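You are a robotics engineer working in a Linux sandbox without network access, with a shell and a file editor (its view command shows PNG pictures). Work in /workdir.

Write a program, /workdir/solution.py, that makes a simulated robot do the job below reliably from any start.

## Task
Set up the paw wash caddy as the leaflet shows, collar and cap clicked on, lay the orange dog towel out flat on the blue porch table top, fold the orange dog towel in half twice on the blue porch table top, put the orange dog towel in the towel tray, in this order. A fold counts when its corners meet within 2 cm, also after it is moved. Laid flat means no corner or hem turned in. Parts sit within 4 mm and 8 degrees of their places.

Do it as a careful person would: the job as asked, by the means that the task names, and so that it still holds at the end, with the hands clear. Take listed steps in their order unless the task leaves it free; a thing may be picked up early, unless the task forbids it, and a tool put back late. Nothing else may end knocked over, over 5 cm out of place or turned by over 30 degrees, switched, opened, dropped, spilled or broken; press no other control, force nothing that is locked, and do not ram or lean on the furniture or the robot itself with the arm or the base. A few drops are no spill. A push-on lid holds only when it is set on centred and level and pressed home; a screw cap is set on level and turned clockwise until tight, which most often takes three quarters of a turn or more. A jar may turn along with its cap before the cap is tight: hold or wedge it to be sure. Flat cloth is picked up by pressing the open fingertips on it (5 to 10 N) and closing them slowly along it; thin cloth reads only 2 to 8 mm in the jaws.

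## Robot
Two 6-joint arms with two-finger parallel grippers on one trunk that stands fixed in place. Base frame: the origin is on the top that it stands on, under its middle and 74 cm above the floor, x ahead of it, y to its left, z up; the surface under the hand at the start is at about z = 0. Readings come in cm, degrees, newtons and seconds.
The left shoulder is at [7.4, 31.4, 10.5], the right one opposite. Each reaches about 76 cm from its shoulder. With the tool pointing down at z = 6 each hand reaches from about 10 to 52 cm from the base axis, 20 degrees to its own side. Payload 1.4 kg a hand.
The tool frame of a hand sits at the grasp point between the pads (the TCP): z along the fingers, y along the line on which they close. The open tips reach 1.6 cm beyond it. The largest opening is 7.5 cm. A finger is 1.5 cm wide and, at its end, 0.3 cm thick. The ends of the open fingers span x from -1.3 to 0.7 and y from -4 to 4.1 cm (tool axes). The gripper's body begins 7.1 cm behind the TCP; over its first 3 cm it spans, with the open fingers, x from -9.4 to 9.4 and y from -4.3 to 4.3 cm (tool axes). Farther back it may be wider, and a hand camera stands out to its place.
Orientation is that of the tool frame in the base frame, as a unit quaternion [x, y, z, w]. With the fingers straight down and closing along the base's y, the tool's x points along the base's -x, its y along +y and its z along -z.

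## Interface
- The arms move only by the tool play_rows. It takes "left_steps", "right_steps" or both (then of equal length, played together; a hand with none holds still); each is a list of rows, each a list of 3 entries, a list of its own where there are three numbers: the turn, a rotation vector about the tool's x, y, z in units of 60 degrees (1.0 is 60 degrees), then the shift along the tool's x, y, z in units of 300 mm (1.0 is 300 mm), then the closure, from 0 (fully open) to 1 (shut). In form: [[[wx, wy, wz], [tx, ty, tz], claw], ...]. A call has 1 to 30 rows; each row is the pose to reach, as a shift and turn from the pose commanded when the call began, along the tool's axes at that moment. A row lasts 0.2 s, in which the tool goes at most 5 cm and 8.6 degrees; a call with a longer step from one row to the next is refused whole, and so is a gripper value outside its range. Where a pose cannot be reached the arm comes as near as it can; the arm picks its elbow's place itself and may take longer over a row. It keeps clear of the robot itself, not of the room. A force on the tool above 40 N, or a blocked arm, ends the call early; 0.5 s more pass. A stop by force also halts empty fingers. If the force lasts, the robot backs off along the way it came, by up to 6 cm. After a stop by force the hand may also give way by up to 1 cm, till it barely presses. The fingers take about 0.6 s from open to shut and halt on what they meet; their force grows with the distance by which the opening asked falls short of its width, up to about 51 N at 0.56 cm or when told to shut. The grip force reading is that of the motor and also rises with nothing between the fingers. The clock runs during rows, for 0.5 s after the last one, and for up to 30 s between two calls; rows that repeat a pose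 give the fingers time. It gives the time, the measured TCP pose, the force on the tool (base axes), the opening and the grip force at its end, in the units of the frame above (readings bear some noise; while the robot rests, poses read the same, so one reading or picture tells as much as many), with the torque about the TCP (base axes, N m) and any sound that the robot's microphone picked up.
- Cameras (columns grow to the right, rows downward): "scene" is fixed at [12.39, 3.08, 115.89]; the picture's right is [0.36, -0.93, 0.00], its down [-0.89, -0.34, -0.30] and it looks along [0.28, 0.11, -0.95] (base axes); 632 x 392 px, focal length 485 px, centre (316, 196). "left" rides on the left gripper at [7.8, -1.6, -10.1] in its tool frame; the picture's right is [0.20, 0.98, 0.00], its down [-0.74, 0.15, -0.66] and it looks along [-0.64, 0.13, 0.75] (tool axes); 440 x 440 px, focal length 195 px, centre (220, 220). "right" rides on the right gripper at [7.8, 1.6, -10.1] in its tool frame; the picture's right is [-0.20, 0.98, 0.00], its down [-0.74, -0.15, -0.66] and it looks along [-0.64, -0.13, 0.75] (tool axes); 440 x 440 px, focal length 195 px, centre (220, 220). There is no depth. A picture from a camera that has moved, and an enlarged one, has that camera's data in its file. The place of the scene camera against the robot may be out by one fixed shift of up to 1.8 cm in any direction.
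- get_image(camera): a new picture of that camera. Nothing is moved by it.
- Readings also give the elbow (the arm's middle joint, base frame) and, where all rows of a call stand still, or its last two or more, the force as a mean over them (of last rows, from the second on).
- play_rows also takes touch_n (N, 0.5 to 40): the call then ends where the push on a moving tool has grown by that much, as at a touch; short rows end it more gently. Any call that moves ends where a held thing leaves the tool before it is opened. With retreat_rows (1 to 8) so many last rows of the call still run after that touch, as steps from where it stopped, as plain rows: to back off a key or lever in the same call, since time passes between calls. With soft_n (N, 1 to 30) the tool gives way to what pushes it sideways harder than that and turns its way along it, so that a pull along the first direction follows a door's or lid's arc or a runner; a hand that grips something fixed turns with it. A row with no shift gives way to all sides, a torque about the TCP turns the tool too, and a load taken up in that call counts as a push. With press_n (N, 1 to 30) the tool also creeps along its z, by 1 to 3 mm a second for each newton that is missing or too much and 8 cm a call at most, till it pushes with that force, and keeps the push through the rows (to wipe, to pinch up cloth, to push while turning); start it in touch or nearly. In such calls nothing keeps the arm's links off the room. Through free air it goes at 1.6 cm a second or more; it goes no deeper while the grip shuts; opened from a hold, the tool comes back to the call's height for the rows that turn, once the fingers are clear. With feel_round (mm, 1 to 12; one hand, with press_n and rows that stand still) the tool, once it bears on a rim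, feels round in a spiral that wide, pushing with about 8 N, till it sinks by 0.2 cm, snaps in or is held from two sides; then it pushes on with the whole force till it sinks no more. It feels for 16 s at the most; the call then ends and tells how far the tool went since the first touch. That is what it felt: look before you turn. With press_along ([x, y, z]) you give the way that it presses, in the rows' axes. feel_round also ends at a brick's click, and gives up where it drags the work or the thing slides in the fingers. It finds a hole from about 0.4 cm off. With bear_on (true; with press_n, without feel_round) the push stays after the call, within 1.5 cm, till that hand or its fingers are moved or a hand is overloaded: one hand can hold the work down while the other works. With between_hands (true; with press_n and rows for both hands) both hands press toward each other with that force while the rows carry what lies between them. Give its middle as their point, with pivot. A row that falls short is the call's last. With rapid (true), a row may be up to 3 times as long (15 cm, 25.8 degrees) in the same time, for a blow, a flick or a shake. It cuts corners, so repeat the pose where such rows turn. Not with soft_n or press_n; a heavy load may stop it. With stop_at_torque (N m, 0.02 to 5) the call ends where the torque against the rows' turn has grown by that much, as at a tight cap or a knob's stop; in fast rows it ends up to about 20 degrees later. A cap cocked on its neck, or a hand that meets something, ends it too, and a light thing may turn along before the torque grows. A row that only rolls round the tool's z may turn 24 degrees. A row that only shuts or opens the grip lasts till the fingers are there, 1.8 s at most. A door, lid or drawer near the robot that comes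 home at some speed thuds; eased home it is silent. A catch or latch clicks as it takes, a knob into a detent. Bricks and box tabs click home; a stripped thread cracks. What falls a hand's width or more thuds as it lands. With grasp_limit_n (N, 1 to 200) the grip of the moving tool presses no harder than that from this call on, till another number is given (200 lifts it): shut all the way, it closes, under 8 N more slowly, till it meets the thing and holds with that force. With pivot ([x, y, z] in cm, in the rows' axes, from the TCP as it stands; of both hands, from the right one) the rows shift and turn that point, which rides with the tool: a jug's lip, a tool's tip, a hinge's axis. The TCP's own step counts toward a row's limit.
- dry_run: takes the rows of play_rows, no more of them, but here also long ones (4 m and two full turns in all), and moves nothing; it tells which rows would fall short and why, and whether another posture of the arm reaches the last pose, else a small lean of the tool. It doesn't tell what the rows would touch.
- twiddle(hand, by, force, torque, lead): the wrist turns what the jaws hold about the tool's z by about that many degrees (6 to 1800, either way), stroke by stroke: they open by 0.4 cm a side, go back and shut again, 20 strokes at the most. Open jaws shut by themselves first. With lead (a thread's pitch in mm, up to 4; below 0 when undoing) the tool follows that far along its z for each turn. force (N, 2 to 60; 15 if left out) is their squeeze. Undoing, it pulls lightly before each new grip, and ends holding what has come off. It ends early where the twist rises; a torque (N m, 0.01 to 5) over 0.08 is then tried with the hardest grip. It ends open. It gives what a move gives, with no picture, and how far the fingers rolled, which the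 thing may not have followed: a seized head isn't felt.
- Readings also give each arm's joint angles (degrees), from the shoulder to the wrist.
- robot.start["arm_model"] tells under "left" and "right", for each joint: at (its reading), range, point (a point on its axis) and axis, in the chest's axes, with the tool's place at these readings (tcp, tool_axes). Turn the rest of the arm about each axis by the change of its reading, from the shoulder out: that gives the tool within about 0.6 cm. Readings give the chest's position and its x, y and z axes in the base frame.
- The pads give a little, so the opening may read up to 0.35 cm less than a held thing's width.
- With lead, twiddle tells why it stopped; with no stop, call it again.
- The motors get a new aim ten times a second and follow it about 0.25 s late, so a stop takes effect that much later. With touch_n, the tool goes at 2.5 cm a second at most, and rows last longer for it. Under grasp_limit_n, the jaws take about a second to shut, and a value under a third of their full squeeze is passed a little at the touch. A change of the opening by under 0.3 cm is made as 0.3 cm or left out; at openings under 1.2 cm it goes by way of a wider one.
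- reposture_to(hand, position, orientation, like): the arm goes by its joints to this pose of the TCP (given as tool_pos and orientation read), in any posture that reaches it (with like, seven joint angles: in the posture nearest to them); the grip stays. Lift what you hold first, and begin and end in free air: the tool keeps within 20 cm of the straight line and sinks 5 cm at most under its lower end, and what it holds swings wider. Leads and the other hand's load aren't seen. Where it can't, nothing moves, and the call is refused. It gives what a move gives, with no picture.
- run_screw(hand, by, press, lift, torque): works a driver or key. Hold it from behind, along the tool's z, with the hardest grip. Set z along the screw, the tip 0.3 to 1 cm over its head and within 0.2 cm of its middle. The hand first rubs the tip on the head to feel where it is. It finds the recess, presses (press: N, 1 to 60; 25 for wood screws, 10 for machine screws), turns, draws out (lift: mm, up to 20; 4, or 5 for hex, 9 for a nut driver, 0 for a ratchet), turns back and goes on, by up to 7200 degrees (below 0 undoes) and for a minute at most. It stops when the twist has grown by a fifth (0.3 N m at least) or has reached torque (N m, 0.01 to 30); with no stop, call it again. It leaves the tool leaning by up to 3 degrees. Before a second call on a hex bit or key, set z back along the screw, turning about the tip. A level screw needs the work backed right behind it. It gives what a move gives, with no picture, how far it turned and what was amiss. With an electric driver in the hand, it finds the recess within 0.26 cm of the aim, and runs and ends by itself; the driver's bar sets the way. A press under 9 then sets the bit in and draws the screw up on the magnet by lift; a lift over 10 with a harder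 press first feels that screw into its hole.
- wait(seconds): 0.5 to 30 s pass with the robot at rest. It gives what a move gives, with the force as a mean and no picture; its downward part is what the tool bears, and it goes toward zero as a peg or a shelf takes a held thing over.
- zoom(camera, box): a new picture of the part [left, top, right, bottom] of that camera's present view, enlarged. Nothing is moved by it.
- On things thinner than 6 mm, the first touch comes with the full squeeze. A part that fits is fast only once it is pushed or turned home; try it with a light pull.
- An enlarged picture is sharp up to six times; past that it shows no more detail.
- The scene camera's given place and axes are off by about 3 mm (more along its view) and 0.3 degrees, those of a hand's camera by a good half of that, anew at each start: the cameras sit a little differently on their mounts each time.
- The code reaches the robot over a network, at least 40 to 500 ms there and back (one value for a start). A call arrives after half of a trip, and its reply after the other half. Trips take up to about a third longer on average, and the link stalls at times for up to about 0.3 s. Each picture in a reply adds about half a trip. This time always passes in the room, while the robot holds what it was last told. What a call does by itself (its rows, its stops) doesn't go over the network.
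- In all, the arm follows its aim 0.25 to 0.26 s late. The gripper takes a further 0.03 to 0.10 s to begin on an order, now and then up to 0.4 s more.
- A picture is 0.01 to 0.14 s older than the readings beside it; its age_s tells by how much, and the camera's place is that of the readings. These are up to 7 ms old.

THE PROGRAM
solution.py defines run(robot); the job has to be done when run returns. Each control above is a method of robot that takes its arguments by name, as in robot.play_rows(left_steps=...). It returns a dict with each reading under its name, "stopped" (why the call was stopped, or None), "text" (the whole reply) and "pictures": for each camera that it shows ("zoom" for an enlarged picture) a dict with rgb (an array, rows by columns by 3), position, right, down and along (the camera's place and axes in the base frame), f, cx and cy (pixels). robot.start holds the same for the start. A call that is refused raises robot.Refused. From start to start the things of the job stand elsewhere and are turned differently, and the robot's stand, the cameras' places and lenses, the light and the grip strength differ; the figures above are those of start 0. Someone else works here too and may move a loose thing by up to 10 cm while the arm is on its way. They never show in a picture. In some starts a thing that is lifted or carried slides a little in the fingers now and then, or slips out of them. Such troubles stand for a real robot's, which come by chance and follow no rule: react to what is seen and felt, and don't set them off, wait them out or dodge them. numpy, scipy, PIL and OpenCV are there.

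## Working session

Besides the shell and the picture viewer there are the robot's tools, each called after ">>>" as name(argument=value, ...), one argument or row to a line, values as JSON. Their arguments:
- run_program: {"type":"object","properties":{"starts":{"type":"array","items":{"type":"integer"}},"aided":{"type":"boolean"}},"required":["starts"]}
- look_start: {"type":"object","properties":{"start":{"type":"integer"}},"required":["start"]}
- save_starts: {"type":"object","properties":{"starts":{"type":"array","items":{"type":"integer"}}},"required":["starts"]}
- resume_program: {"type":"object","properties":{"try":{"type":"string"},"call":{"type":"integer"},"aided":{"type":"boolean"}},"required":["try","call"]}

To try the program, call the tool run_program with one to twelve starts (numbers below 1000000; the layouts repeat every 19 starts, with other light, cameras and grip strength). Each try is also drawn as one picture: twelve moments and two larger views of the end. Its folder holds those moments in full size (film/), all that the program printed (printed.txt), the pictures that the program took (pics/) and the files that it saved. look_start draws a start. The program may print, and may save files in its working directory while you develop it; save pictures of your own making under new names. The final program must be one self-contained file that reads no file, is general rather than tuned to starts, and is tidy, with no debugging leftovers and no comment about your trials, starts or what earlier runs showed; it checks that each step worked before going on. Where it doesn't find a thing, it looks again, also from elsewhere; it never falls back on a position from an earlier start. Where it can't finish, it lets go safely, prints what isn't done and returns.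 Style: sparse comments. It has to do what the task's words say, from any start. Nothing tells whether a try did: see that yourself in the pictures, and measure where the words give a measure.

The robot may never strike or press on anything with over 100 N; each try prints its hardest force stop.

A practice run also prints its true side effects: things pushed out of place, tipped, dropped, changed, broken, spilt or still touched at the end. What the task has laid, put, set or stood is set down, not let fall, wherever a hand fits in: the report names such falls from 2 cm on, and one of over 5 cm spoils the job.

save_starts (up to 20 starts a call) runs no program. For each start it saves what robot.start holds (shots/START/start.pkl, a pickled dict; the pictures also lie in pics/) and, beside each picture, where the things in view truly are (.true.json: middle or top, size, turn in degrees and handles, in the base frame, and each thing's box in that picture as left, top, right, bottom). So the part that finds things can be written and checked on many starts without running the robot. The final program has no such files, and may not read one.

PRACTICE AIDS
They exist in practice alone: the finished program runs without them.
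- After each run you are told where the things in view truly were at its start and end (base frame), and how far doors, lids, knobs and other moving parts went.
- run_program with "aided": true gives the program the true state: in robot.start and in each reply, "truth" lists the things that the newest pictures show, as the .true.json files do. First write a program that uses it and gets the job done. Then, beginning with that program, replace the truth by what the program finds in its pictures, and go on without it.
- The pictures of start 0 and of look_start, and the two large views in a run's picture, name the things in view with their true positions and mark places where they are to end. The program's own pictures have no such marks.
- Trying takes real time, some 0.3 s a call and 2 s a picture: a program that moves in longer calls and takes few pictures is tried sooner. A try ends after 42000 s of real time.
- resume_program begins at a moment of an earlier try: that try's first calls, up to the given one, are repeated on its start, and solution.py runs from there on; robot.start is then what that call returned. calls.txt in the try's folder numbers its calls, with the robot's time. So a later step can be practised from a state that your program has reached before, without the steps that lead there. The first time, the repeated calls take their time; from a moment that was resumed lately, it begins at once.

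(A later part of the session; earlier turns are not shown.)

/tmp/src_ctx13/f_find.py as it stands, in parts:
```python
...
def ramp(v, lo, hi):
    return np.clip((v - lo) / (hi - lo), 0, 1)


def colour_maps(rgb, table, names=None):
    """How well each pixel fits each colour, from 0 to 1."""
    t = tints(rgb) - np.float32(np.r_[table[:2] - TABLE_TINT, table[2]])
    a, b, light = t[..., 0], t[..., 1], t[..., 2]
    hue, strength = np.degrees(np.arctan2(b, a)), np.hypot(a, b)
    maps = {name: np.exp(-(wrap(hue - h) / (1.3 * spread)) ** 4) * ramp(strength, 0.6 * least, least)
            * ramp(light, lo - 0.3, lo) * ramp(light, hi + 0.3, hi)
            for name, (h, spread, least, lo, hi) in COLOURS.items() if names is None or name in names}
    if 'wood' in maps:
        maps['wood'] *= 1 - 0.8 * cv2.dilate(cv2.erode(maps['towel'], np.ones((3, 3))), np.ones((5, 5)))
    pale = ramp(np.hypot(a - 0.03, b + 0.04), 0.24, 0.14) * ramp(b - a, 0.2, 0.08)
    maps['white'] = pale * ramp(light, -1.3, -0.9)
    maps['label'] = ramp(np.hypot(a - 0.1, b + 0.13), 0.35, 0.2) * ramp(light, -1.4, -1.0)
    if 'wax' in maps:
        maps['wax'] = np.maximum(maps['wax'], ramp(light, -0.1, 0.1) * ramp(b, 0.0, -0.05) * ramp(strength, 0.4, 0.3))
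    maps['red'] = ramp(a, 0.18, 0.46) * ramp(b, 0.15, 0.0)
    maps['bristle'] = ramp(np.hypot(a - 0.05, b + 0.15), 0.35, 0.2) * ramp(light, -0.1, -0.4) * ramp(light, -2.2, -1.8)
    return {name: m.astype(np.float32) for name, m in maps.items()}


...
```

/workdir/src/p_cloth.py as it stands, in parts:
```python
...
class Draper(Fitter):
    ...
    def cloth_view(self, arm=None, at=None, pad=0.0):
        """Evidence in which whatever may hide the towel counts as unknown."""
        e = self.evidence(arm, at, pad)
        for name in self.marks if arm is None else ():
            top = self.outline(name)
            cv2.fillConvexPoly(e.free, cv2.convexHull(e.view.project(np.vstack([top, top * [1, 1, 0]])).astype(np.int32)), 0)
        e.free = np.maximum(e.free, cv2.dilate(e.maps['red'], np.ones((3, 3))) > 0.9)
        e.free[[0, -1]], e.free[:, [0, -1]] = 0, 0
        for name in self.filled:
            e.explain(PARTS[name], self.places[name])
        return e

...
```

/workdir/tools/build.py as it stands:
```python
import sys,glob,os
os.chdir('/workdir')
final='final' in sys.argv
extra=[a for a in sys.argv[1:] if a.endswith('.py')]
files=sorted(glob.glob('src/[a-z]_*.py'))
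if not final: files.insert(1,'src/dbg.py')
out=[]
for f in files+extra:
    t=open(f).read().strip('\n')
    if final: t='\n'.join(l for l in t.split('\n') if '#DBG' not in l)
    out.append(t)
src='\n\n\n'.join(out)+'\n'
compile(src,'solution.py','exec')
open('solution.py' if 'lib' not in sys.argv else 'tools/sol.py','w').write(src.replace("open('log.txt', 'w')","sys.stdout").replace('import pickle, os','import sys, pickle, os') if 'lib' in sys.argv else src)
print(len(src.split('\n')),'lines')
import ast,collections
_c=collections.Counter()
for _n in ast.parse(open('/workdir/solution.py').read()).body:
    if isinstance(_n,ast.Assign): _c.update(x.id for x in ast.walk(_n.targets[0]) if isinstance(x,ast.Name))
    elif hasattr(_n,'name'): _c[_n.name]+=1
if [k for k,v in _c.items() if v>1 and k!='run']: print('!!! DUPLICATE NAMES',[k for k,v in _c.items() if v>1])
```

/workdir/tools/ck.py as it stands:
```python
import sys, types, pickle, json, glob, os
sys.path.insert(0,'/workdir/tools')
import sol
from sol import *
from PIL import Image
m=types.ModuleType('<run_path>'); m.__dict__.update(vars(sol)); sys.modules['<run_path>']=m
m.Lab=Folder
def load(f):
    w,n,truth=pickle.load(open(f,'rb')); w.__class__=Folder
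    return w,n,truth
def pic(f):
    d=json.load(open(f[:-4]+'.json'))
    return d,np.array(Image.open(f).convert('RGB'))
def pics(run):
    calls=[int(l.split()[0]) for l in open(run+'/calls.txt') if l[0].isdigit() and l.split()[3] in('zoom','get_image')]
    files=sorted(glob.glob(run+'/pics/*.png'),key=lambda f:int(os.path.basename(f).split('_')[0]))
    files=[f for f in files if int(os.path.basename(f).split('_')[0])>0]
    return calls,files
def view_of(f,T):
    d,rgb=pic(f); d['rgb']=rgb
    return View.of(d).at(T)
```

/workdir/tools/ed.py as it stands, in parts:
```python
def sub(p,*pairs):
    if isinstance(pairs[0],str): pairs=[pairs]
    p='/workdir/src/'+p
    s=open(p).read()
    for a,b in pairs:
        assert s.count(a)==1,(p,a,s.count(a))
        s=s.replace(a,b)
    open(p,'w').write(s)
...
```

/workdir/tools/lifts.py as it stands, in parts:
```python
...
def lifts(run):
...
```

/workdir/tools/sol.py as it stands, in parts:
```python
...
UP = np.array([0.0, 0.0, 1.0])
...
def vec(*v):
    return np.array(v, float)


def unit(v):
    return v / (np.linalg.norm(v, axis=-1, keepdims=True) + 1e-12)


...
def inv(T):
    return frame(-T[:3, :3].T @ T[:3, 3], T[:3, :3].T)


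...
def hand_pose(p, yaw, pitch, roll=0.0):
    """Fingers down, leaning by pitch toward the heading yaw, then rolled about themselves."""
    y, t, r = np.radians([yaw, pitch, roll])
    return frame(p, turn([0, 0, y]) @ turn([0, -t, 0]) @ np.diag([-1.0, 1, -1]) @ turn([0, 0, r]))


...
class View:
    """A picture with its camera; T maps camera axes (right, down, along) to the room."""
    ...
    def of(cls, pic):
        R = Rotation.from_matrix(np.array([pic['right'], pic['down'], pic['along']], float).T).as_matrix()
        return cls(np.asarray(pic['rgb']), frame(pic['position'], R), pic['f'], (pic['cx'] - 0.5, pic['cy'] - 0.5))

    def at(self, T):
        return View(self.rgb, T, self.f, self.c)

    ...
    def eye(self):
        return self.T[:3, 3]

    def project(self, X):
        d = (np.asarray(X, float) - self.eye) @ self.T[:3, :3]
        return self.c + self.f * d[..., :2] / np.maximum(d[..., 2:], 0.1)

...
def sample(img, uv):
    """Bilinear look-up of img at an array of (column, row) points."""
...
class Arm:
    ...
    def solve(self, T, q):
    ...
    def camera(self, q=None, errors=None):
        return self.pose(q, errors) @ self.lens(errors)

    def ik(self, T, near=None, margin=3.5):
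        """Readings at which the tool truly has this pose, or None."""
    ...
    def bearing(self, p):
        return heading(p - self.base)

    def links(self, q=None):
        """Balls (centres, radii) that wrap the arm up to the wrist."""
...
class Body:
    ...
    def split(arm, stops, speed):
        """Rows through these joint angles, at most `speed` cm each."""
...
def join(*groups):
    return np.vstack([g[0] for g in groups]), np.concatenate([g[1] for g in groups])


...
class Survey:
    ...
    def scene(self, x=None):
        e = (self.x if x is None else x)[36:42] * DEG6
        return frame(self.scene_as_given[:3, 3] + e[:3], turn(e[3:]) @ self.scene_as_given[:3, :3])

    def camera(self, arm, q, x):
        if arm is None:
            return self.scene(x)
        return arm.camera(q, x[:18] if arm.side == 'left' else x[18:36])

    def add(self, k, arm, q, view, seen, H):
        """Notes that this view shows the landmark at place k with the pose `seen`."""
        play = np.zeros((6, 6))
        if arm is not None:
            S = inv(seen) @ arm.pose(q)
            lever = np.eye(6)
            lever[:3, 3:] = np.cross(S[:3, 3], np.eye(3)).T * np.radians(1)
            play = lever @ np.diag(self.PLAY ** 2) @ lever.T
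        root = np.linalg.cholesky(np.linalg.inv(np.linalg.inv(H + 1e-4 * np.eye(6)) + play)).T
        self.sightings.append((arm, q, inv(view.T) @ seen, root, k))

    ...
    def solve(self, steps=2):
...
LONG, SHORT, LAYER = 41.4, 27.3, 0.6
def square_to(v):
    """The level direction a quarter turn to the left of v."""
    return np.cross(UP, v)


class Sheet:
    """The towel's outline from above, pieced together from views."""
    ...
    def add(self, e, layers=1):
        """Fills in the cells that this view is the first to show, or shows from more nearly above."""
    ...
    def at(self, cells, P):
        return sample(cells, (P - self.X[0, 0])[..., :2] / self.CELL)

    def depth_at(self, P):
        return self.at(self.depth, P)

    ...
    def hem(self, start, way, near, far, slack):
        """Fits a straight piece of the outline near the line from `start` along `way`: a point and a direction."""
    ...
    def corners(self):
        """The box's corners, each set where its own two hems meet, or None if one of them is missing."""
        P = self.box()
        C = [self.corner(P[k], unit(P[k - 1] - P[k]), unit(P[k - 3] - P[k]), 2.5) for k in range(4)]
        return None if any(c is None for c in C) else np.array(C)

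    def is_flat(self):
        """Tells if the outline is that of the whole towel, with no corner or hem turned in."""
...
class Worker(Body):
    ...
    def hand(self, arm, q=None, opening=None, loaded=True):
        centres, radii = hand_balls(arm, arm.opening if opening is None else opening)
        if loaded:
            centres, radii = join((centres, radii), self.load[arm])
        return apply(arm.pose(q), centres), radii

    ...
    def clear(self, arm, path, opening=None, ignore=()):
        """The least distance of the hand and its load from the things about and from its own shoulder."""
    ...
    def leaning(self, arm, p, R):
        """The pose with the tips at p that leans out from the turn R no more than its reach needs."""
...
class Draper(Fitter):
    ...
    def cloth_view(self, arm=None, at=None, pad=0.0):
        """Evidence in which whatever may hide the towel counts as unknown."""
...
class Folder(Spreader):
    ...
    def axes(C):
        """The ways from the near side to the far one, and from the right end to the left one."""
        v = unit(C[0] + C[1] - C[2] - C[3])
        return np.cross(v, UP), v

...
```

```bash
cd /workdir && cat > tools/resheet.py <<'E'
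"""resheet.py RUNGLOB: store the views behind each spread sheet (/tmp/sheets/RUN_CALL.pkl)"""
import sys,re,ast; sys.path.insert(0,'/workdir/tools')
from ck import *
os.makedirs('/tmp/sheets',exist_ok=True)
def views(run):
    calls,files=pics(run); assert len(calls)==len(files),(len(calls),len(files))
    last=0; log=open(run+'/log.txt').read().split('\n')
    for l in log:
        m=re.match(r'\[(\d+) .*?\] (grip|pair|shut|FAILED|edge|TOWEL|opening|moved|AIMS)',l)
        if m: last=int(m[1])
        m=re.match(r'\[(\d+) .*?\] towel (\[\[.*\]\]) open (\S+)',l)
        if not m: continue
        n=int(m[1]); ck=glob.glob(f'{run}/ck_spread_{n}.pkl')+glob.glob(f'{run}/ck_flat_{n+1}.pkl')+glob.glob(f'{run}/ck_flat_{n}.pkl')
        if ck: yield n,ck[0],[f for c,f in zip(calls,files) if last<c<=n],np.array(ast.literal_eval(m[2])),float(m[3])
        last=n
def evidences(ck,files):
    w=load(ck)[0]; out=[]
    for f in files:
        d,rgb=pic(f); d['rgb']=rgb; v=View.of(d)
        arm=None if v.eye[2]>45 or v.eye[0]<15 and v.eye[2]>38 else (w.left if 'left' in f else w.right if 'right' in f else 0)
        if 'scene' in f or 'zoom' in f and np.linalg.norm(v.eye-w.cameras['scene'].eye)<1: arm=None
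        elif not arm: continue
        if arm:
            q0=arm.q; T=v.T@inv(arm.mount); q=arm.solve(T,vec(arm.axes[0,2]*arm.bearing(T[:3,3]),30,85,45,90,0))
            if q is None: continue
            arm.q=q
        v=v.at(arm.camera() if arm else w.survey.scene())
        w.look=lambda *a,**k:v
        out.append((arm and arm.side,w.cloth_view(arm)))
        if arm: arm.q=q0
    return w,out
if __name__=='__main__':
  for run in sorted(glob.glob('/workdir/runs/'+sys.argv[1])):
    for n,ck,files,c,op in views(run):
        w,es=evidences(ck,files)
        for _,e in es: e.maps={'red':e.maps['red'].astype(np.float16)}; e.free=e.free.astype(np.uint8)
        pickle.dump((es,c,op,ck),open(f'/tmp/sheets/{run.split("/")[-1]}_{n:04d}.pkl','wb'))
    print(run,flush=True)
E
cd /tmp && time python3 /workdir/tools/resheet.py '13[46]_*' 2>&1 | tail -30; ls /tmp/sheets | wc -l; du -sh /tmp/sheets
```

```text
/workdir/runs/134_start112
/workdir/runs/134_start113
/workdir/runs/134_start114
/workdir/runs/134_start115
/workdir/runs/134_start116
/workdir/runs/134_start117
/workdir/runs/134_start118
/workdir/runs/134_start119
/workdir/runs/134_start120
/workdir/runs/134_start121
/workdir/runs/134_start122
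/workdir/runs/134_start123
/workdir/runs/136_start115
/workdir/runs/136_start124
/workdir/runs/136_start125
/workdir/runs/136_start126
/workdir/runs/136_start127
/workdir/runs/136_start128
/workdir/runs/136_start129
/workdir/runs/136_start130
/workdir/runs/136_start131
/workdir/runs/136_start200
/workdir/runs/136_start211
/workdir/runs/136_start213
395
944M	/tmp/sheets
real	2m3.009s
user	1m57.454s
sys	0m2.282s
```

```bash
cd /workdir && cat > tools/sh.py <<'E'
import sys; sys.path.insert(0,'/workdir/tools')
from ck import *
sol.dbg=lambda *a,**k:None
def sheet_of(f):
    es,c,op,ck=pickle.load(open(f,'rb'))
    s=sol.Sheet((10,66),(-56,56))
    for _,e in es:
        e.maps={'red':np.float32(e.maps['red'])}; e.free=np.float32(e.free); s.add(e,1)
    return s,c,op,es
def picture(s,es,sc=1):
    X=s.X; im=np.zeros(X.shape,np.uint8); sl=np.zeros(X.shape[:2])
    for _,e in es:
        uv=e.view.project(X+0.4*UP); slope=unit(e.view.eye-X)[...,2]
        new=(sample(np.float32(e.free),uv)>.99)&((X-e.view.eye)@e.view.T[:3,2]>2)&(slope>1.25*sl)
        im[new]=sample(e.view.rgb,uv)[new]; sl[new]=slope[new]
    return im
def show(im,s):
    return np.ascontiguousarray(im[int(28/.15):int(86/.15),int(6/.15):int(50/.15)].transpose(1,0,2)[::-1,::-1])
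def px(p): return int((30-p[1])/.15),int((60-p[0])/.15)
def grid_of(ims,cols,out='/workdir/v/a.png',sc=1.0):
    ims=[cv2.resize(i,None,fx=sc,fy=sc,interpolation=cv2.INTER_AREA) for i in ims]
    while len(ims)%cols: ims.append(0*ims[0])
    cv2.imwrite(out,np.vstack([np.hstack(ims[k:k+cols]) for k in range(0,len(ims),cols)])[...,::-1])
E
cat > /tmp/t2.py <<'E'
import sys; sys.path.insert(0,'/workdir/tools')
from sh import *
ims=[]
for f in ['136_start213_0696','136_start213_0722','136_start213_0745','136_start131_0500','136_start131_0519','136_start131_0608']:
    s,c,op,es=sheet_of('/tmp/sheets/'+f+'.pkl'); im=show(picture(s,es),s)
    for p,k in zip(s.rim,s.sure): cv2.circle(im,px(p),0,(0,255,0) if k else (255,0,255),-1)
    for p in c: cv2.circle(im,px(p),3,(255,255,0),1)
    print(f,[a for a,_ in es],s.corners() is None); ims.append(im)
grid_of(ims,3)
E
cd /tmp && python3 /tmp/t2.py
```

```text
136_start213_0696 [None, None, 'left', 'left', 'right', 'right'] True
136_start213_0722 [None, None, 'left', 'left', 'right', 'right'] True
136_start213_0745 [None, None, 'left', 'left', 'right', 'right'] True
136_start131_0500 [None, None, 'right'] False
136_start131_0519 [None, None, 'right'] False
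136_start131_0608 [None, None, 'right'] False
```

View /workdir/v/a.png

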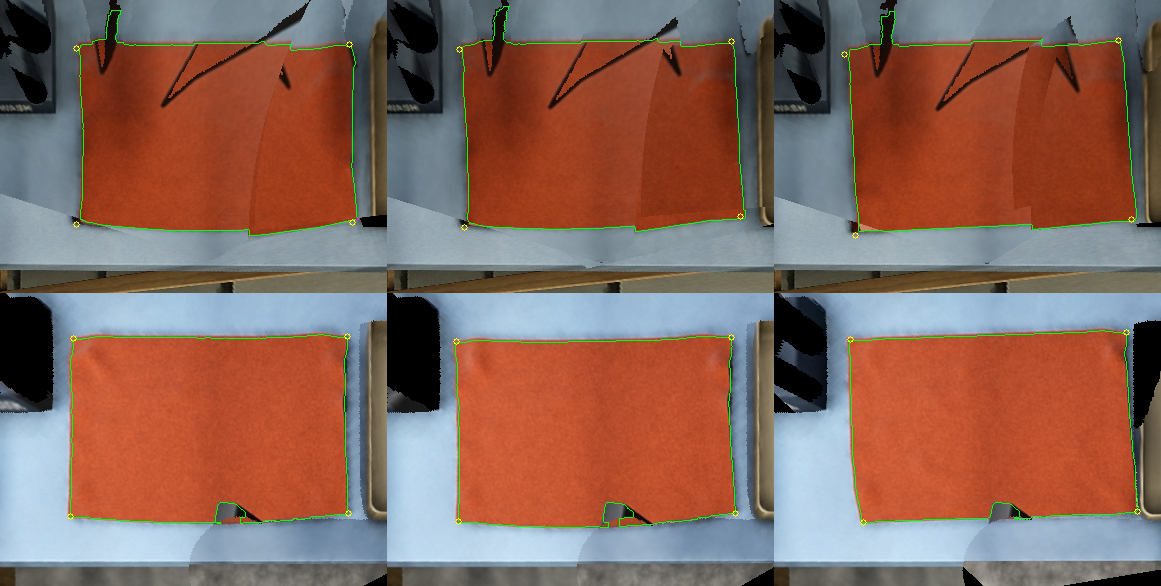

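```bash
cd /workdir && cp -r src /tmp/src_ctx14 && sed -n 60,75p src/f_find.py && grep -n "'red'" src/*.py | cut -c1-170 && cat > /tmp/e1.py <<'E'
import sys; sys.path.insert(0,'/workdir/tools')
from ed import *
sub('src/p_cloth.py',"""        e.free = np.maximum(e.free, cv2.dilate(e.maps['red'], np.ones((3, 3))) > 0.9)
""","""        if arm is not None:
            e.free = cv2.erode(e.free, np.ones((int(e.view.f / 16),) * 2))
        e.free = np.maximum(e.free, cv2.dilate(e.maps['red'] * e.maps['lit'], np.ones((3, 3))) > 0.9)
""")
sub('src/f_find.py',"""    maps['bristle'] =""","""    maps['lit'] = ramp(light, -2.3, -1.9)
    maps['bristle'] =""")
E
python3 /tmp/e1.py && python3 tools/build.py lib && cd /tmp && python3 /workdir/tools/resheet.py '136_start213' && python3 /tmp/t2.py
```

```text
        depth = (blockers[0] - view.eye) @ view.T[:3, 2]
        for uv, far, r in zip(view.project(blockers[0]), depth, blockers[1]):
            if far > r + 0.5 and np.abs(uv).max() < 3000:
                cv2.circle(self.free, (int(uv[0]), int(uv[1])), int(view.f * r / far + 1), 0, -1)
        self.free[[0, -1]], self.free[:, [0, -1]] = 0, 0

    def explain(self, part, T):
        if (T[:3, 3] - self.view.eye) @ self.view.T[:3, 2] > 4:
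            cv2.fillConvexPoly(self.free, silhouette(self.view, part, T, 0.25), 0)

    def rate(self, part, R, spots):
        """For the part, turned by R, at each of these spots: how well it fits, and how much of it shows."""
        view = self.view
        P, N, area, colours = part.skin
        W = spots[:, None] + P @ R.T
        way = unit(view.eye - W)
src/f_find.py:43:    maps['red'] = ramp(a, 0.18, 0.46) * ramp(b, 0.15, 0.0)
src/g_towel.py:23:        self.red[new] = (sample(e.maps['red'], uv).min(0) > 0.5)[new]
src/p_cloth.py:189:        e.free = np.maximum(e.free, cv2.dilate(e.maps['red'], np.ones((3, 3))) > 0.9)Traceback (most recent call last):
  File "/tmp/e1.py", line 3, in <module>
    sub('src/p_cloth.py',"""        e.free = np.maximum(e.free, cv2.dilate(e.maps['red'], np.ones((3, 3))) > 0.9)
    ~~~^^^^^^^^^^^^^^^^^^^^^^^^^^^^^^^^^^^^^^^^^^^^^^^^^^^^^^^^^^^^^^^^^^^^^^^^^^^^^^^^^^^^^^^^^^^^^^^^^^^^^^^^^^
    ""","""        if arm is not None:
    ^^^^^^^^^^^^^^^^^^^^^^^^^^^^^^^^^^
                e.free = cv2.erode(e.free, np.ones((int(e.view.f / 16),) * 2))
                ^^^^^^^^^^^^^^^^^^^^^^^^^^^^^^^^^^^^^^^^^^^^^^^^^^^^^^^^^^^^^^
            e.free = np.maximum(e.free, cv2.dilate(e.maps['red'] * e.maps['lit'], np.ones((3, 3))) > 0.9)
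            ^^^^^^^^^^^^^^^^^^^^^^^^^^^^^^^^^^^^^^^^^^^^^^^^^^^^^^^^^^^^^^^^^^^^^^^^^^^^^^^^^^^^^^^^^^^^^
    """)
    ^^^^
  File "/workdir/tools/ed.py", line 4, in sub
    s=open(p).read()
      ~~~~^^^
FileNotFoundError: [Errno 2] No such file or directory: '/workdir/src/src/p_cloth.py'
```

View /workdir/v/a.png

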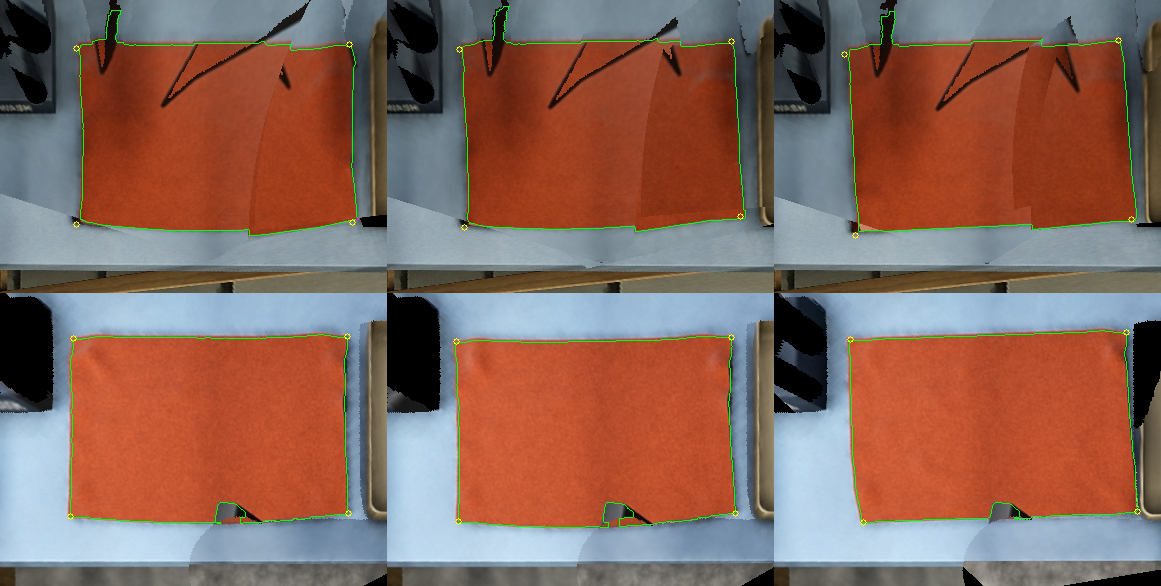

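```bash
cd /workdir && cat tools/ed.py && cat > /tmp/e1.py <<'E'
import sys; sys.path.insert(0,'/workdir/tools')
from ed import *
sub('p_cloth.py',"""cv2.dilate(e.maps['red'], np.ones((3, 3))) > 0.9)""","""cv2.dilate(e.maps['red'] * e.maps['lit'], np.ones((3, 3))) > 0.9)""")
sub('f_find.py',"""    maps['bristle'] =""","""    maps['lit'] = ramp(light, -2.0, -1.6)
    maps['bristle'] =""")
E
python3 /tmp/e1.py && python3 tools/build.py lib && cd /tmp && python3 /workdir/tools/resheet.py '136_start213' && python3 /tmp/t2.py
```

```text
def sub(p,*pairs):
    if isinstance(pairs[0],str): pairs=[pairs]
    p='/workdir/src/'+p
    s=open(p).read()
    for a,b in pairs:
        assert s.count(a)==1,(p,a,s.count(a))
        s=s.replace(a,b)
    open(p,'w').write(s)
def cut(p,start,end,new):
    p='/workdir/src/'+p
    s=open(p).read()
    assert s.count(start)==1,(start,s.count(start))
    a=s.index(start); b=s.index(end,a) if end else len(s)
    open(p,'w').write(s[:a]+new+s[b:])
2745 lines
/workdir/runs/136_start213
136_start213_0696 [None, None, 'left', 'left', 'right', 'right'] False
136_start213_0722 [None, None, 'left', 'left', 'right', 'right'] False
136_start213_0745 [None, None, 'left', 'left', 'right', 'right'] False
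136_start131_0500 [None, None, 'right'] False
136_start131_0519 [None, None, 'right'] False
136_start131_0608 [None, None, 'right'] False
```

```bash
cd /tmp && python3 /workdir/tools/resheet.py '13[46]_*' >/dev/null && cat > /tmp/t3.py <<'E'
import sys; sys.path.insert(0,'/workdir/tools')
from sh import *
out={}
for f in sorted(glob.glob('/tmp/sheets/*.pkl')):
    s,c,op,es=sheet_of(f)
    im=picture(s,es)
    out[f[12:-4]]=(s,c,op,im)
    k=f[12:-4]
    s.steps=s.steps.astype(np.float16); X=s.X; s.X=None; s.slope=s.slope.astype(np.float16); s.depth=s.depth.astype(np.float16)
    pickle.dump((s,c,op,im),open('/tmp/sh2_'+k+'.pk','wb')); out={}
E
python3 /tmp/t3.py; mkdir -p /tmp/sh2; mv /tmp/sh2_*.pk /tmp/sh2/; cat >> /workdir/tools/sh.py <<'E'
_X=sol.Sheet((10,66),(-56,56)).X
def fast(k):
    s,c,op,im=pickle.load(open('/tmp/sh2/sh2_'+k+'.pk','rb')); s.X=_X
    s.steps,s.slope,s.depth=(np.float32(a) for a in(s.steps,s.slope,s.depth)); return s,c,op,im
KEYS=[f[13:-3] for f in sorted(glob.glob('/tmp/sh2/*.pk'))]
E
cat > /tmp/t4.py <<'E'
import sys; sys.path.insert(0,'/workdir/tools')
from sh import *
rows=[]
for k in KEYS:
    s,c,op,im=fast(k)
    if op<0.86: continue
    C=s.corners()
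    if C is None: print(k,'none',op); continue
    d=np.array([min(c[:,:2]-p[:2],key=np.linalg.norm) for p in C]); d-=np.median(d,0)
    L=np.sort(np.linalg.norm(C-np.roll(C,1,0),axis=1))-[SHORT,SHORT,LONG,LONG]
    blunt=np.linalg.norm(s.rim-C[:,None],axis=2).min(1).max()
    D=np.sort(np.min([(s.rim-C[k])@square_to(unit(C[k-1]-C[k])) for k in range(4)],0))
    rows.append((np.linalg.norm(d,axis=1).max(),k,op,c[:,2].max(),L.round(1),round(blunt,2),round(D[-1],1),round(D[-80],1),round(s.area/LONG/SHORT,3),s.is_flat()))
for r in sorted(rows,key=lambda r:r[0]):
    if r[0]>0.9 and r[0]<3.2 or r[0]<0.9 and not r[-1] or r[-1] and r[0]>0.9: print(round(r[0],1),*r[1:])
print(len(rows),sum(r[-1] for r in rows),sum(r[0]<0.9 for r in rows))
E
python3 /tmp/t4.py
```

```text
134_start112_0426 none 0.95
134_start112_0445 none 0.88
134_start114_0460 none 0.86
134_start117_0638 none 0.92
134_start117_0672 none 0.96
134_start117_0688 none 0.99
134_start117_0704 none 0.99
134_start118_0844 none 0.96
134_start118_0874 none 0.97
134_start121_0487 none 0.99
134_start122_0463 none 0.87
134_start122_0512 none 0.86
134_start123_0873 none 0.96
136_start115_0541 none 0.88
136_start126_0470 none 0.96
136_start128_0636 none 0.92
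136_start131_0392 none 0.93
136_start131_0408 none 0.95
136_start131_0462 none 0.98
136_start211_0728 none 0.94
0.1 136_start131_0500 1.0 0.3 [-0.8 -0.7 -0.2  0.2] 0.17 1.9 0.4 0.998 False
0.2 136_start131_0519 0.99 0.3 [-1.  -0.4  0.1  0.2] 0.25 2.2 0.5 0.996 False
0.2 136_start131_0608 1.0 0.7 [-0.3  0.  -0.   0.1] 0.27 2.3 0.3 1.011 False
0.3 136_start128_0666 0.98 0.8 [-0.5 -0.1 -1.7  0.5] 0.23 0.6 0.4 0.996 False
0.3 136_start131_0481 0.97 0.6 [-0.3 -0.2 -2.3  0.5] 0.19 0.8 0.6 0.985 False
0.3 136_start131_0538 0.98 0.4 [-0.4 -0.4 -1.9  0.6] 0.26 0.6 0.4 0.994 False
0.3 136_start131_0557 0.96 0.4 [-0.6 -0.4 -1.9  0.6] 0.19 0.5 0.5 0.989 False
0.3 134_start117_0653 0.98 1.0 [-0.3 -0.  -2.1  0.4] 0.26 0.7 0.6 0.989 False
0.3 136_start125_0679 0.95 0.5 [ 0.1  0.4 -3.8  0.7] 0.31 3.3 2.0 0.962 False
0.3 136_start131_0592 1.0 0.7 [-1.1 -0.1  0.1  0.3] 0.29 1.5 0.4 1.008 False
0.3 136_start125_0706 0.98 0.6 [-0.8 -0.4 -1.9  0.4] 0.18 0.8 0.6 0.987 False
0.4 134_start118_1042 0.98 0.3 [-0.2 -0.1 -1.8  0.5] 0.29 1.0 0.7 0.994 False
0.4 134_start114_0475 0.97 0.4 [-0.5 -0.2 -1.8  0.7] 0.19 0.2 0.1 1.012 False
0.4 136_start131_0576 1.0 0.7 [-1.  -0.6  0.1  0.1] 0.2 1.7 0.3 0.998 False
0.4 134_start123_0919 0.97 1.0 [-0.4 -0.1 -2.   0.6] 0.36 0.7 0.6 0.997 False
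0.5 134_start123_0469 0.98 1.0 [-0.5 -0.1 -2.5  0.7] 0.26 0.6 0.4 0.999 False
0.6 134_start121_0472 0.99 0.9 [-0.7 -0.4 -2.3  0.3] 0.3 0.4 0.3 0.988 False
0.7 134_start118_0333 0.91 0.4 [-2.4  0.3 -1.4  0.4] 0.6 2.2 2.0 0.93 False
0.9 134_start117_0418 0.93 0.3 [-4.1 -0.9 -0.9  0.6] 0.22 0.7 0.4 0.95 False
1.3 136_start200_0379 0.98 0.8 [-2.6 -0.2 -0.3  0.2] 0.39 0.5 0.3 1.002 False
1.5 134_start118_0498 0.87 0.5 [-3.  -0.3 -1.3  0.4] 0.48 2.6 2.3 0.891 False
1.7 136_start128_0681 0.96 0.8 [-3.6 -0.8 -1.1  0.2] 0.22 0.4 0.2 0.974 False
2.1 134_start118_0510 0.87 0.7 [-3.3 -0.4 -0.8 -0.1] 0.36 2.3 2.0 0.886 False
2.1 134_start121_0549 0.97 0.5 [-0.3  0.  -1.1  0.5] 1.26 1.0 0.6 0.985 False
2.2 134_start118_0486 0.86 0.4 [-3.5 -0.7 -1.6  0.4] 0.45 2.9 2.6 0.878 False
2.3 134_start118_0889 0.97 0.7 [-1.2  0.4 -1.6  0.1] 0.36 0.5 0.4 1.0 True
2.5 134_start113_0377 0.98 0.7 [-0.6 -0.3 -0.4  0.1] 1.33 1.0 0.5 1.0 False
2.6 134_start113_0365 0.98 0.5 [-0.7 -0.6 -0.2  0.1] 1.39 1.1 0.5 0.998 False
2.6 134_start121_0537 0.97 0.6 [-1.1 -0.1 -1.2  0.3] 1.53 1.1 0.9 0.981 False
2.7 134_start118_0525 0.87 0.6 [-3.3 -0.3 -2.9  0.3] 0.61 3.0 2.7 0.881 False
2.7 134_start117_0719 0.99 0.7 [-1.   0.  -0.8  0.2] 1.41 0.9 0.0 1.013 False
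2.8 134_start121_0522 0.97 0.7 [-0.4 -0.1 -2.2  0.3] 1.75 1.2 0.8 0.982 False
74 34 52
```

```bash
cat > /tmp/t5.py <<'E'
import sys; sys.path.insert(0,'/workdir/tools')
from sh import *
ims=[]
for k in sys.argv[2:]:
    s,c,op,im=fast([x for x in KEYS if x.endswith(k)][-1]); im=show(im,s)
    for p,u in list(zip(s.rim,s.sure))[::6]: cv2.circle(im,px(p),0,(0,255,0) if u else (255,0,255),-1)
    for p in c: cv2.circle(im,px(p),3,(255,255,0),1)
    cv2.putText(im,k,(3,12),0,.45,(255,255,255),1); ims.append(im)
grid_of(ims,int(sys.argv[1]))
E
cd /tmp && python3 /tmp/t5.py 4 118_0889 117_0688 117_0704 121_0487 118_0874 123_0873 126_0470 200_0379 128_0681 113_0365 117_0418 125_0679; grep -A3 "^\[889 " /workdir/runs/134_start118/log.txt | cut -c1-170
```

```text
[889 t=1727 r=3150] towel [[52.6, 20.5, 0.3], [28.7, 16.6, 0.3], [26.1, -21.7, 0.3], [53.7, -20.6, 0.7]] open 0.97 top 1.5
[889 t=1727 r=3150] flat? [[27.5, 18.3], [53.5, 21.0], [54.4, -20.5], [26.7, -21.5]] [-1.15  0.36 -1.63  0.05] 0.36 0.5 1.0
[890 t=1727 r=3150] TOWEL flat [[52.6, 20.5, 0.3], [28.7, 16.6, 0.3], [26.1, -21.7, 0.3], [53.7, -20.6, 0.7]] top 1.5
[890 t=1727 r=3151] travel left [28.   15.16 10.58] height None room 3.2 2.0
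[891 t=1732 r=3153] travel right [ 27.2  -18.4   10.58] height None room 3.2 2.0
```

View /workdir/v/a.png

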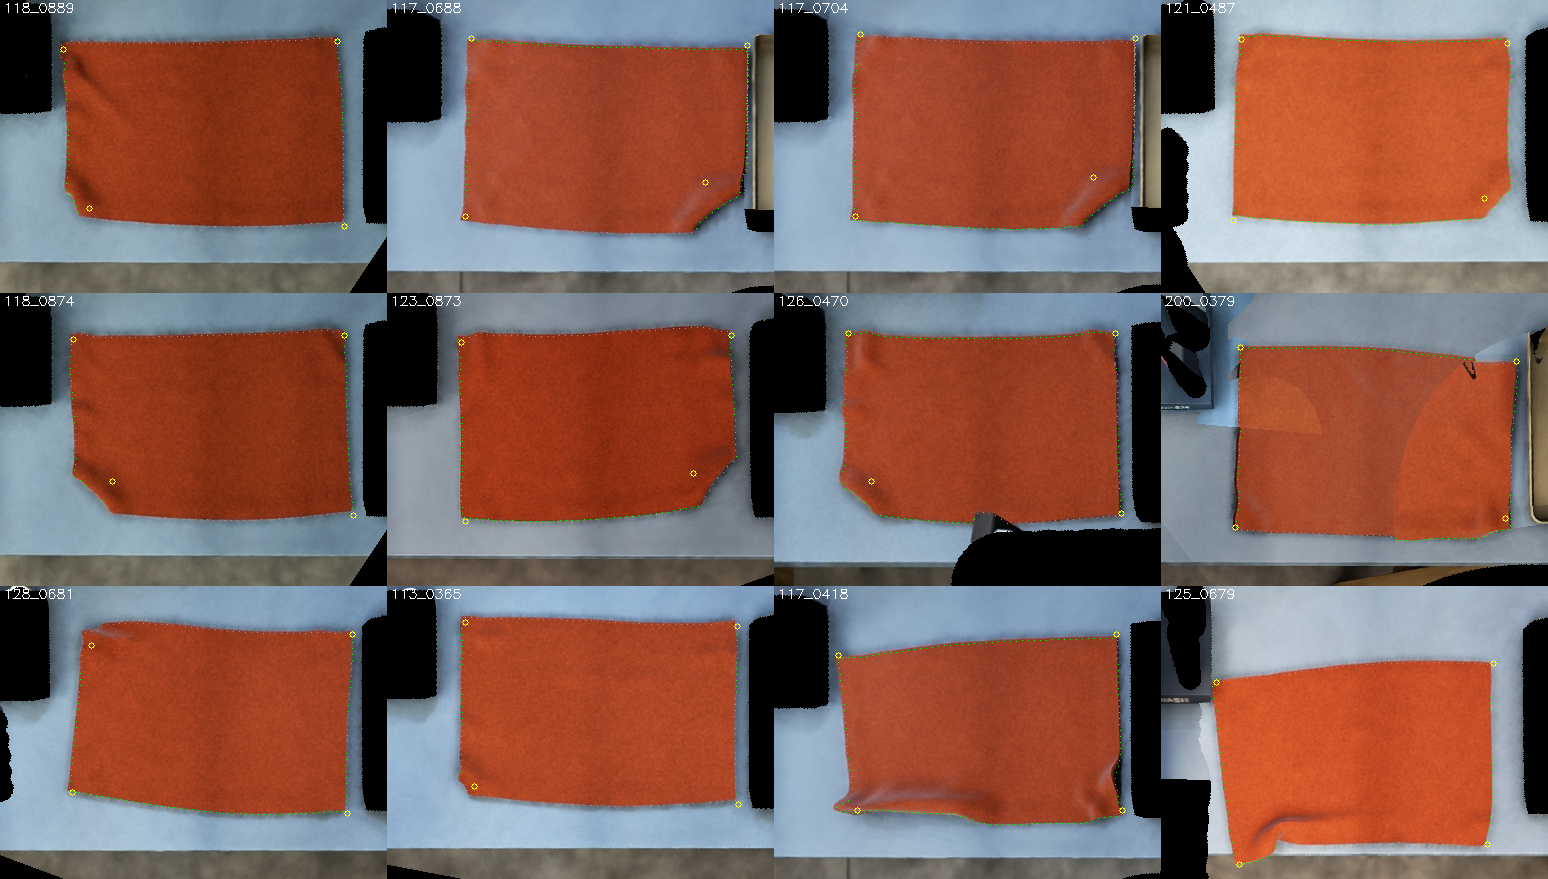

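```bash
cd /workdir && cat > /tmp/t6.py <<'E'
import sys; sys.path.insert(0,'/workdir/tools')
from sh import *
from lifts import lifts
def far_blunt(s,C,near,far):
    out=[]
    for k in range(4):
        hs=[s.hem(C[k],unit(C[j]-C[k]),near,far,2.5) for j in(k-1,k-3)]
        if any(h is None for h in hs): out.append(9); continue
        (p,a),(q,b)=hs; g=p+a*np.cross(q-p,b)[2]/np.cross(a,b)[2]
        out.append(np.linalg.norm(s.rim-g,axis=1).min() if s.depth_at(g[None])[0]<0.1 else 0)
    return max(out)
rows=[];ok={}
for k in KEYS:
    s,c,op,im=fast(k)
    if op<0.86: continue
    C=s.corners(); ok[k]=False
    if C is None: continue
    d=np.array([min(c[:,:2]-p[:2],key=np.linalg.norm) for p in C]); d-=np.median(d,0); e=np.linalg.norm(d,axis=1).max()
    ok[k]=e<0.8 and op>0.955
    rows.append((round(e,1),round(far_blunt(s,C,4,11),2),round(far_blunt(s,C,3.5,9),2),k[4:]))
print(' | '.join(f'{a} {b} {c}' for a,b,c,k in sorted(rows)))
import collections; T=collections.Counter()
for run in glob.glob('/workdir/runs/13[46]_*'):
    for o in lifts(run):
        if o['failed'] or o['kind']!='long' or o['open2']<0.85: continue
        k=f"{run.split('/')[-1]}_{o['call2']:04d}"; k0=f"{run.split('/')[-1]}_{o['call']:04d}"
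        if k in ok: T[o['way'],'from flat' if ok.get(k0) else 'from near' if o['open']>.85 else 'from fold',ok[k]]+=1
for k in sorted(T): print(k,T[k])
E
cd /tmp && python3 /tmp/t6.py
```

```text
0.1 0.62 0.59 | 0.1 0.75 0.72 | 0.1 0.86 0.99 | 0.2 0.5 0.49 | 0.2 0.56 0.54 | 0.2 0.6 0.51 | 0.2 0.61 0.45 | 0.3 0.2 0.05 | 0.3 0.35 0.43 | 0.3 0.37 0.27 | 0.3 0.38 0.27 | 0.3 0.4 0.44 | 0.3 0.42 0.41 | 0.3 0.44 0.3 | 0.3 0.49 0.5 | 0.3 0.5 0.3 | 0.3 0.51 0.5 | 0.3 0.53 0.34 | 0.3 0.54 0.37 | 0.3 0.6 0.66 | 0.3 0.61 0.59 | 0.3 0.65 0.67 | 0.3 0.67 0.51 | 0.3 0.68 0.64 | 0.3 0.76 0.58 | 0.3 0.78 0.72 | 0.3 0.79 0.79 | 0.4 0.33 0.26 | 0.4 0.36 0.27 | 0.4 0.43 0.42 | 0.4 0.47 0.46 | 0.4 0.56 0.5 | 0.4 0.6 0.45 | 0.4 0.62 0.55 | 0.4 0.65 0.57 | 0.4 1.06 1.08 | 0.4 1.33 0.96 | 0.5 0.49 0.33 | 0.5 0.51 0.52 | 0.5 0.62 0.54 | 0.5 0.72 0.7 | 0.5 0.77 0.95 | 0.5 1.01 1.09 | 0.5 1.06 1.2 | 0.6 0.44 0.42 | 0.6 0.49 0.52 | 0.6 0.52 0.39 | 0.6 0.77 0.94 | 0.6 0.85 0.95 | 0.7 0.35 0.35 | 0.7 0.71 0.49 | 0.9 0.69 0.59 | 1.3 1.29 1.15 | 1.5 0.73 0.61 | 1.7 1.27 1.13 | 2.1 0.6 0.57 | 2.1 1.34 1.45 | 2.2 0.78 0.88 | 2.3 2.08 2.11 | 2.5 1.12 1.06 | 2.6 1.16 1.1 | 2.6 1.39 1.61 | 2.7 1.24 1.1 | 2.7 1.28 1.27 | 2.8 1.44 1.59 | 3.3 1.2 1.34 | 3.5 1.01 0.9 | 3.6 0.52 0.44 | 4.2 2.95 2.47 | 4.3 0.76 0.9 | 4.6 0.44 0.33 | 5.0 2.42 2.13 | 5.1 3.02 2.92 | 5.2 3.05 3.03
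('outward', 'from flat', np.False_) 4
('outward', 'from flat', True) 9
('outward', 'from fold', np.False_) 13
('outward', 'from fold', True) 11
('outward', 'from near', np.False_) 9
('outward', 'from near', True) 7
('toward', 'from flat', True) 4
('toward', 'from fold', np.False_) 7
('toward', 'from fold', True) 6
('toward', 'from near', np.False_) 3
('toward', 'from near', True) 7
```

```bash
cd /workdir && grep -h "\] edge" runs/13[46]*/log.txt | cut -d']' -f2- | tr '\n' ';'; cat > /tmp/t7.py <<'E'
import sys; sys.path.insert(0,'/workdir/tools')
from sh import *
w=load(sorted(glob.glob('/workdir/runs/136_start127/ck_spread_*'))[3])[0]
for arm in w.arms:
  print(arm.side,arm.base)
  for yaw in (-45,0,30):
    for x,z in ((24,27),(20,27),(18,28),(18,24),(16.5,24),(15,24)):
        p=vec(x,-1.5+arm.out*18.5,z); R=hand_pose(p,yaw*arm.out,0)[:3,:3]
        try: T=w.leaning(arm,p,R)
        except Failed: print(yaw,x,z,'no'); continue
        q=arm.ik(T); c,r=w.hand(arm,q,2.0); L,s=arm.links(q); n=len(L)*45//100
        print(yaw,x,z,'lean',round(np.degrees(np.arccos(-T[2,2]))),q.round(0),'clear',round(w.clear(arm,[q],2.0,['towel']),1),'own',round((np.linalg.norm(c[:,None]-L[:n],axis=2)-r[:,None]-s[:n]).min(),1))
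  break
E
cd /tmp && python3 /tmp/t7.py; python3 -c "
from PIL import Image
Image.open('/workdir/runs/136_start127/film.png').resize((1400,int(1400*Image.open('/workdir/runs/136_start127/film.png').size[1]/Image.open('/workdir/runs/136_start127/film.png').size[0]))).save('/workdir/v/a.png')"
```

```text
 edge 20.0 [22.5  -1.54  0.  ]; edge 20.5 [23.   -1.13  0.  ]; edge 21.25 [23.75 -1.19  0.  ]; edge 19.0 [21.5  -1.39  0.  ]; edge 20.5 [23.   -1.28  0.  ]; edge 14.0 [20.5  -1.06  0.  ]; edge 19.5 [22.   -1.89  0.  ]; edge 20.5 [23.   -1.58  0.  ]; edge 20.0 [22.5  -1.97  0.  ]; edge 20.25 [22.75 -1.16  0.  ]; edge 19.25 [21.75 -1.18  0.  ]; edge 19.25 [21.75 -1.15  0.  ]; edge 18.75 [21.25 -1.15  0.  ]; edge 19.75 [22.25 -1.76  0.  ]; edge 20.0 [22.5  -1.12  0.  ]; edge 20.5 [23.   -1.76  0.  ]; edge 18.5 [21.   -1.38  0.  ]; edge 18.75 [21.25 -1.55  0.  ]; edge 19.25 [21.75 -1.2   0.  ]; edge 19.25 [21.75 -1.91  0.  ];left [ 6.   30.01  0.  ]
-45 24 27 lean 34 [ 38. -23.  86.  82.  91.  -9.] clear 16.0 own 7.0
-45 20 27 lean 38 [ 44. -32.  92.  81.  90.  -3.] clear 14.5 own 6.4
-45 18 28 lean 42 [ 46. -37.  92.  82.  89.  -0.] clear 13.7 own 6.6
-45 18 24 lean 34 [ 46. -35.  99.  81.  89.  -0.] clear 13.1 own 5.5
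-45 16.5 24 lean 36 [ 48. -39. 101.  81.  88.   2.] clear 12.7 own 5.4
-45 15 24 lean 36 [ 50. -40. 101.  82.  87.   4.] clear 12.2 own 5.4
0 24 27 lean 34 [ 27. -24.  88.  82.  85.  26.] clear 18.2 own 11.0
0 20 27 lean 38 [ 28. -34.  95.  82.  81.  29.] clear 12.9 own 10.9
0 18 28 lean 44 [ 24. -40.  97.  81.  74.  28.] clear 13.3 own 10.8
0 18 24 lean 34 [ 30. -37. 102.  81.  81.  31.] clear 12.6 own 10.5
0 16.5 24 lean 36 [ 30. -40. 104.  82.  78.  32.] clear 12.2 own 10.4
0 15 24 lean 40 [ 26. -45. 107.  81.  72.  30.] clear 11.5 own 9.9
30 24 27 lean 34 [ 20. -28.  93.  81.  82.  51.] clear 17.9 own 14.5
30 20 27 lean 38 [ 19. -37.  99.  82.  76.  52.] clear 15.7 own 13.1
30 18 28 lean 46 [ 10. -44. 103.  81.  65.  48.] clear 10.6 own 12.5
30 18 24 lean 36 [ 20. -42. 107.  81.  75.  53.] clear 9.8 own 11.2
30 16.5 24 lean 40 [ 15. -47. 111.  81.  68.  50.] clear 10.2 own 10.3
30 15 24 no
```

View /workdir/v/a.png

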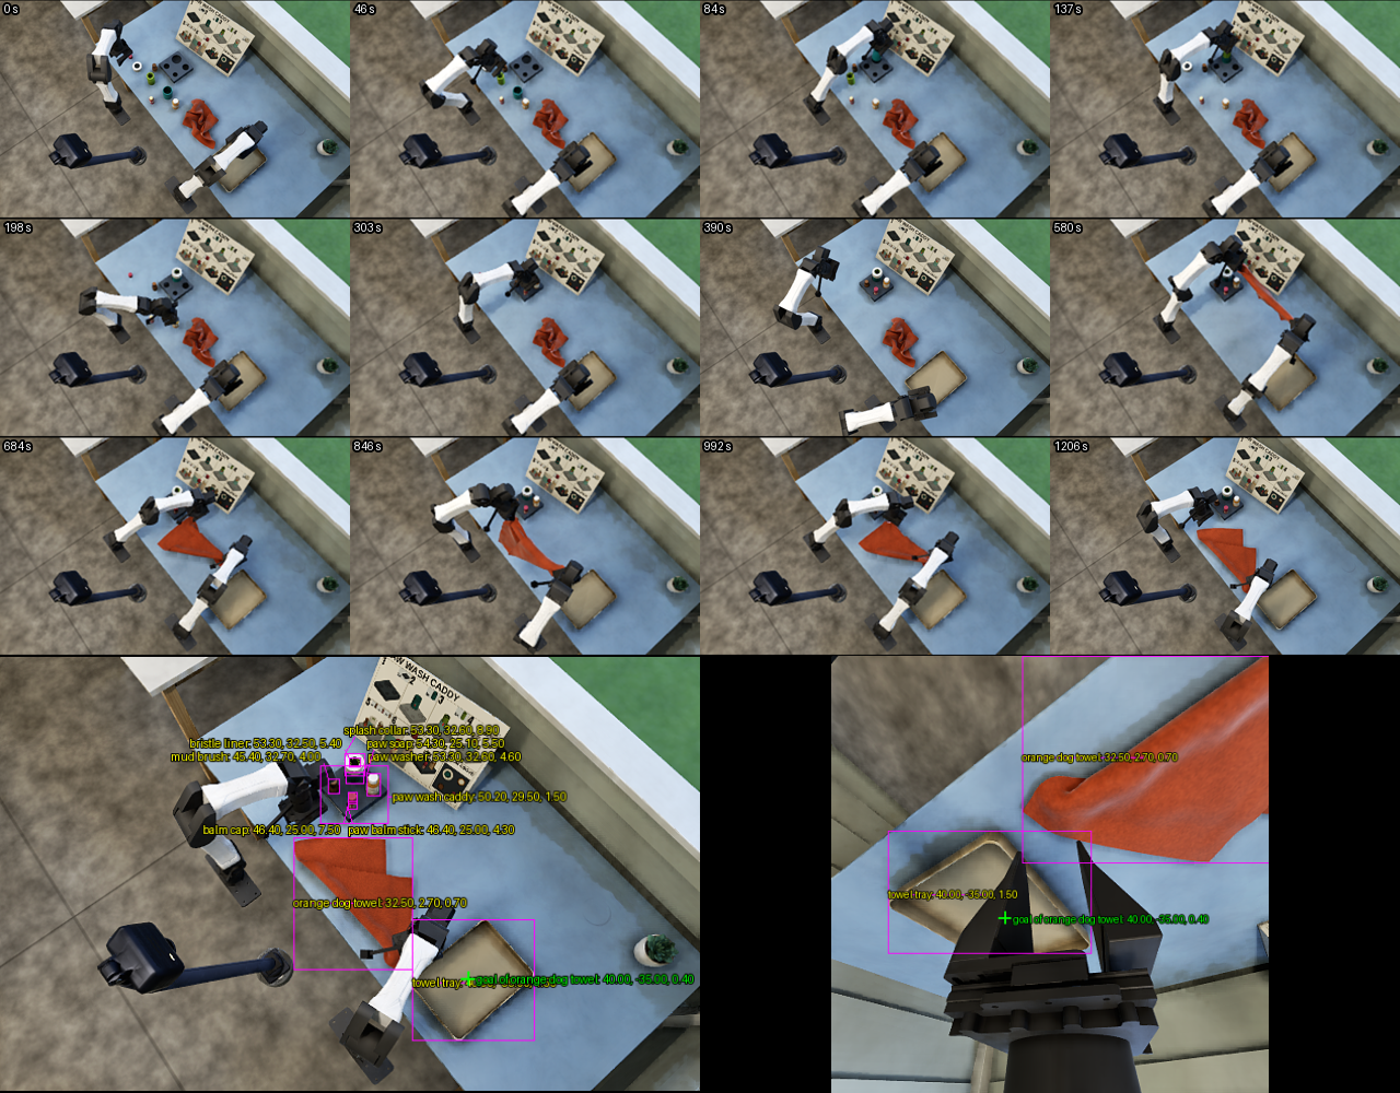

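```bash
cat > /tmp/t8.py <<'E'
import sys; sys.path.insert(0,'/workdir/tools')
from sh import *
ims=[];seen={}
for k in KEYS:
    s,c,op,im=fast(k)
    D=np.linalg.norm(c[:2,:2]-c[2:,:2],axis=1)
    if D.max()>42 and D.min()<22 and 0.5<op<0.72 and seen.get(k[:12],0)<1:
        seen[k[:12]]=1
        st=show(np.uint8(np.clip(s.steps/0.3,0,1)*255*(s.depth>0))[...,None].repeat(3,2),s); im=show(im,s)
        for p in c: cv2.circle(im,px(p),3,(255,255,0),1)
        cv2.putText(im,k[9:],(3,22),0,.7,(255,255,255),1); ims.append(np.vstack([im[40:260],st[40:260]]))
print(len(ims)); grid_of(ims[:15],5,sc=0.75)
E
cd /tmp && python3 /tmp/t8.py
```

```text
14
```

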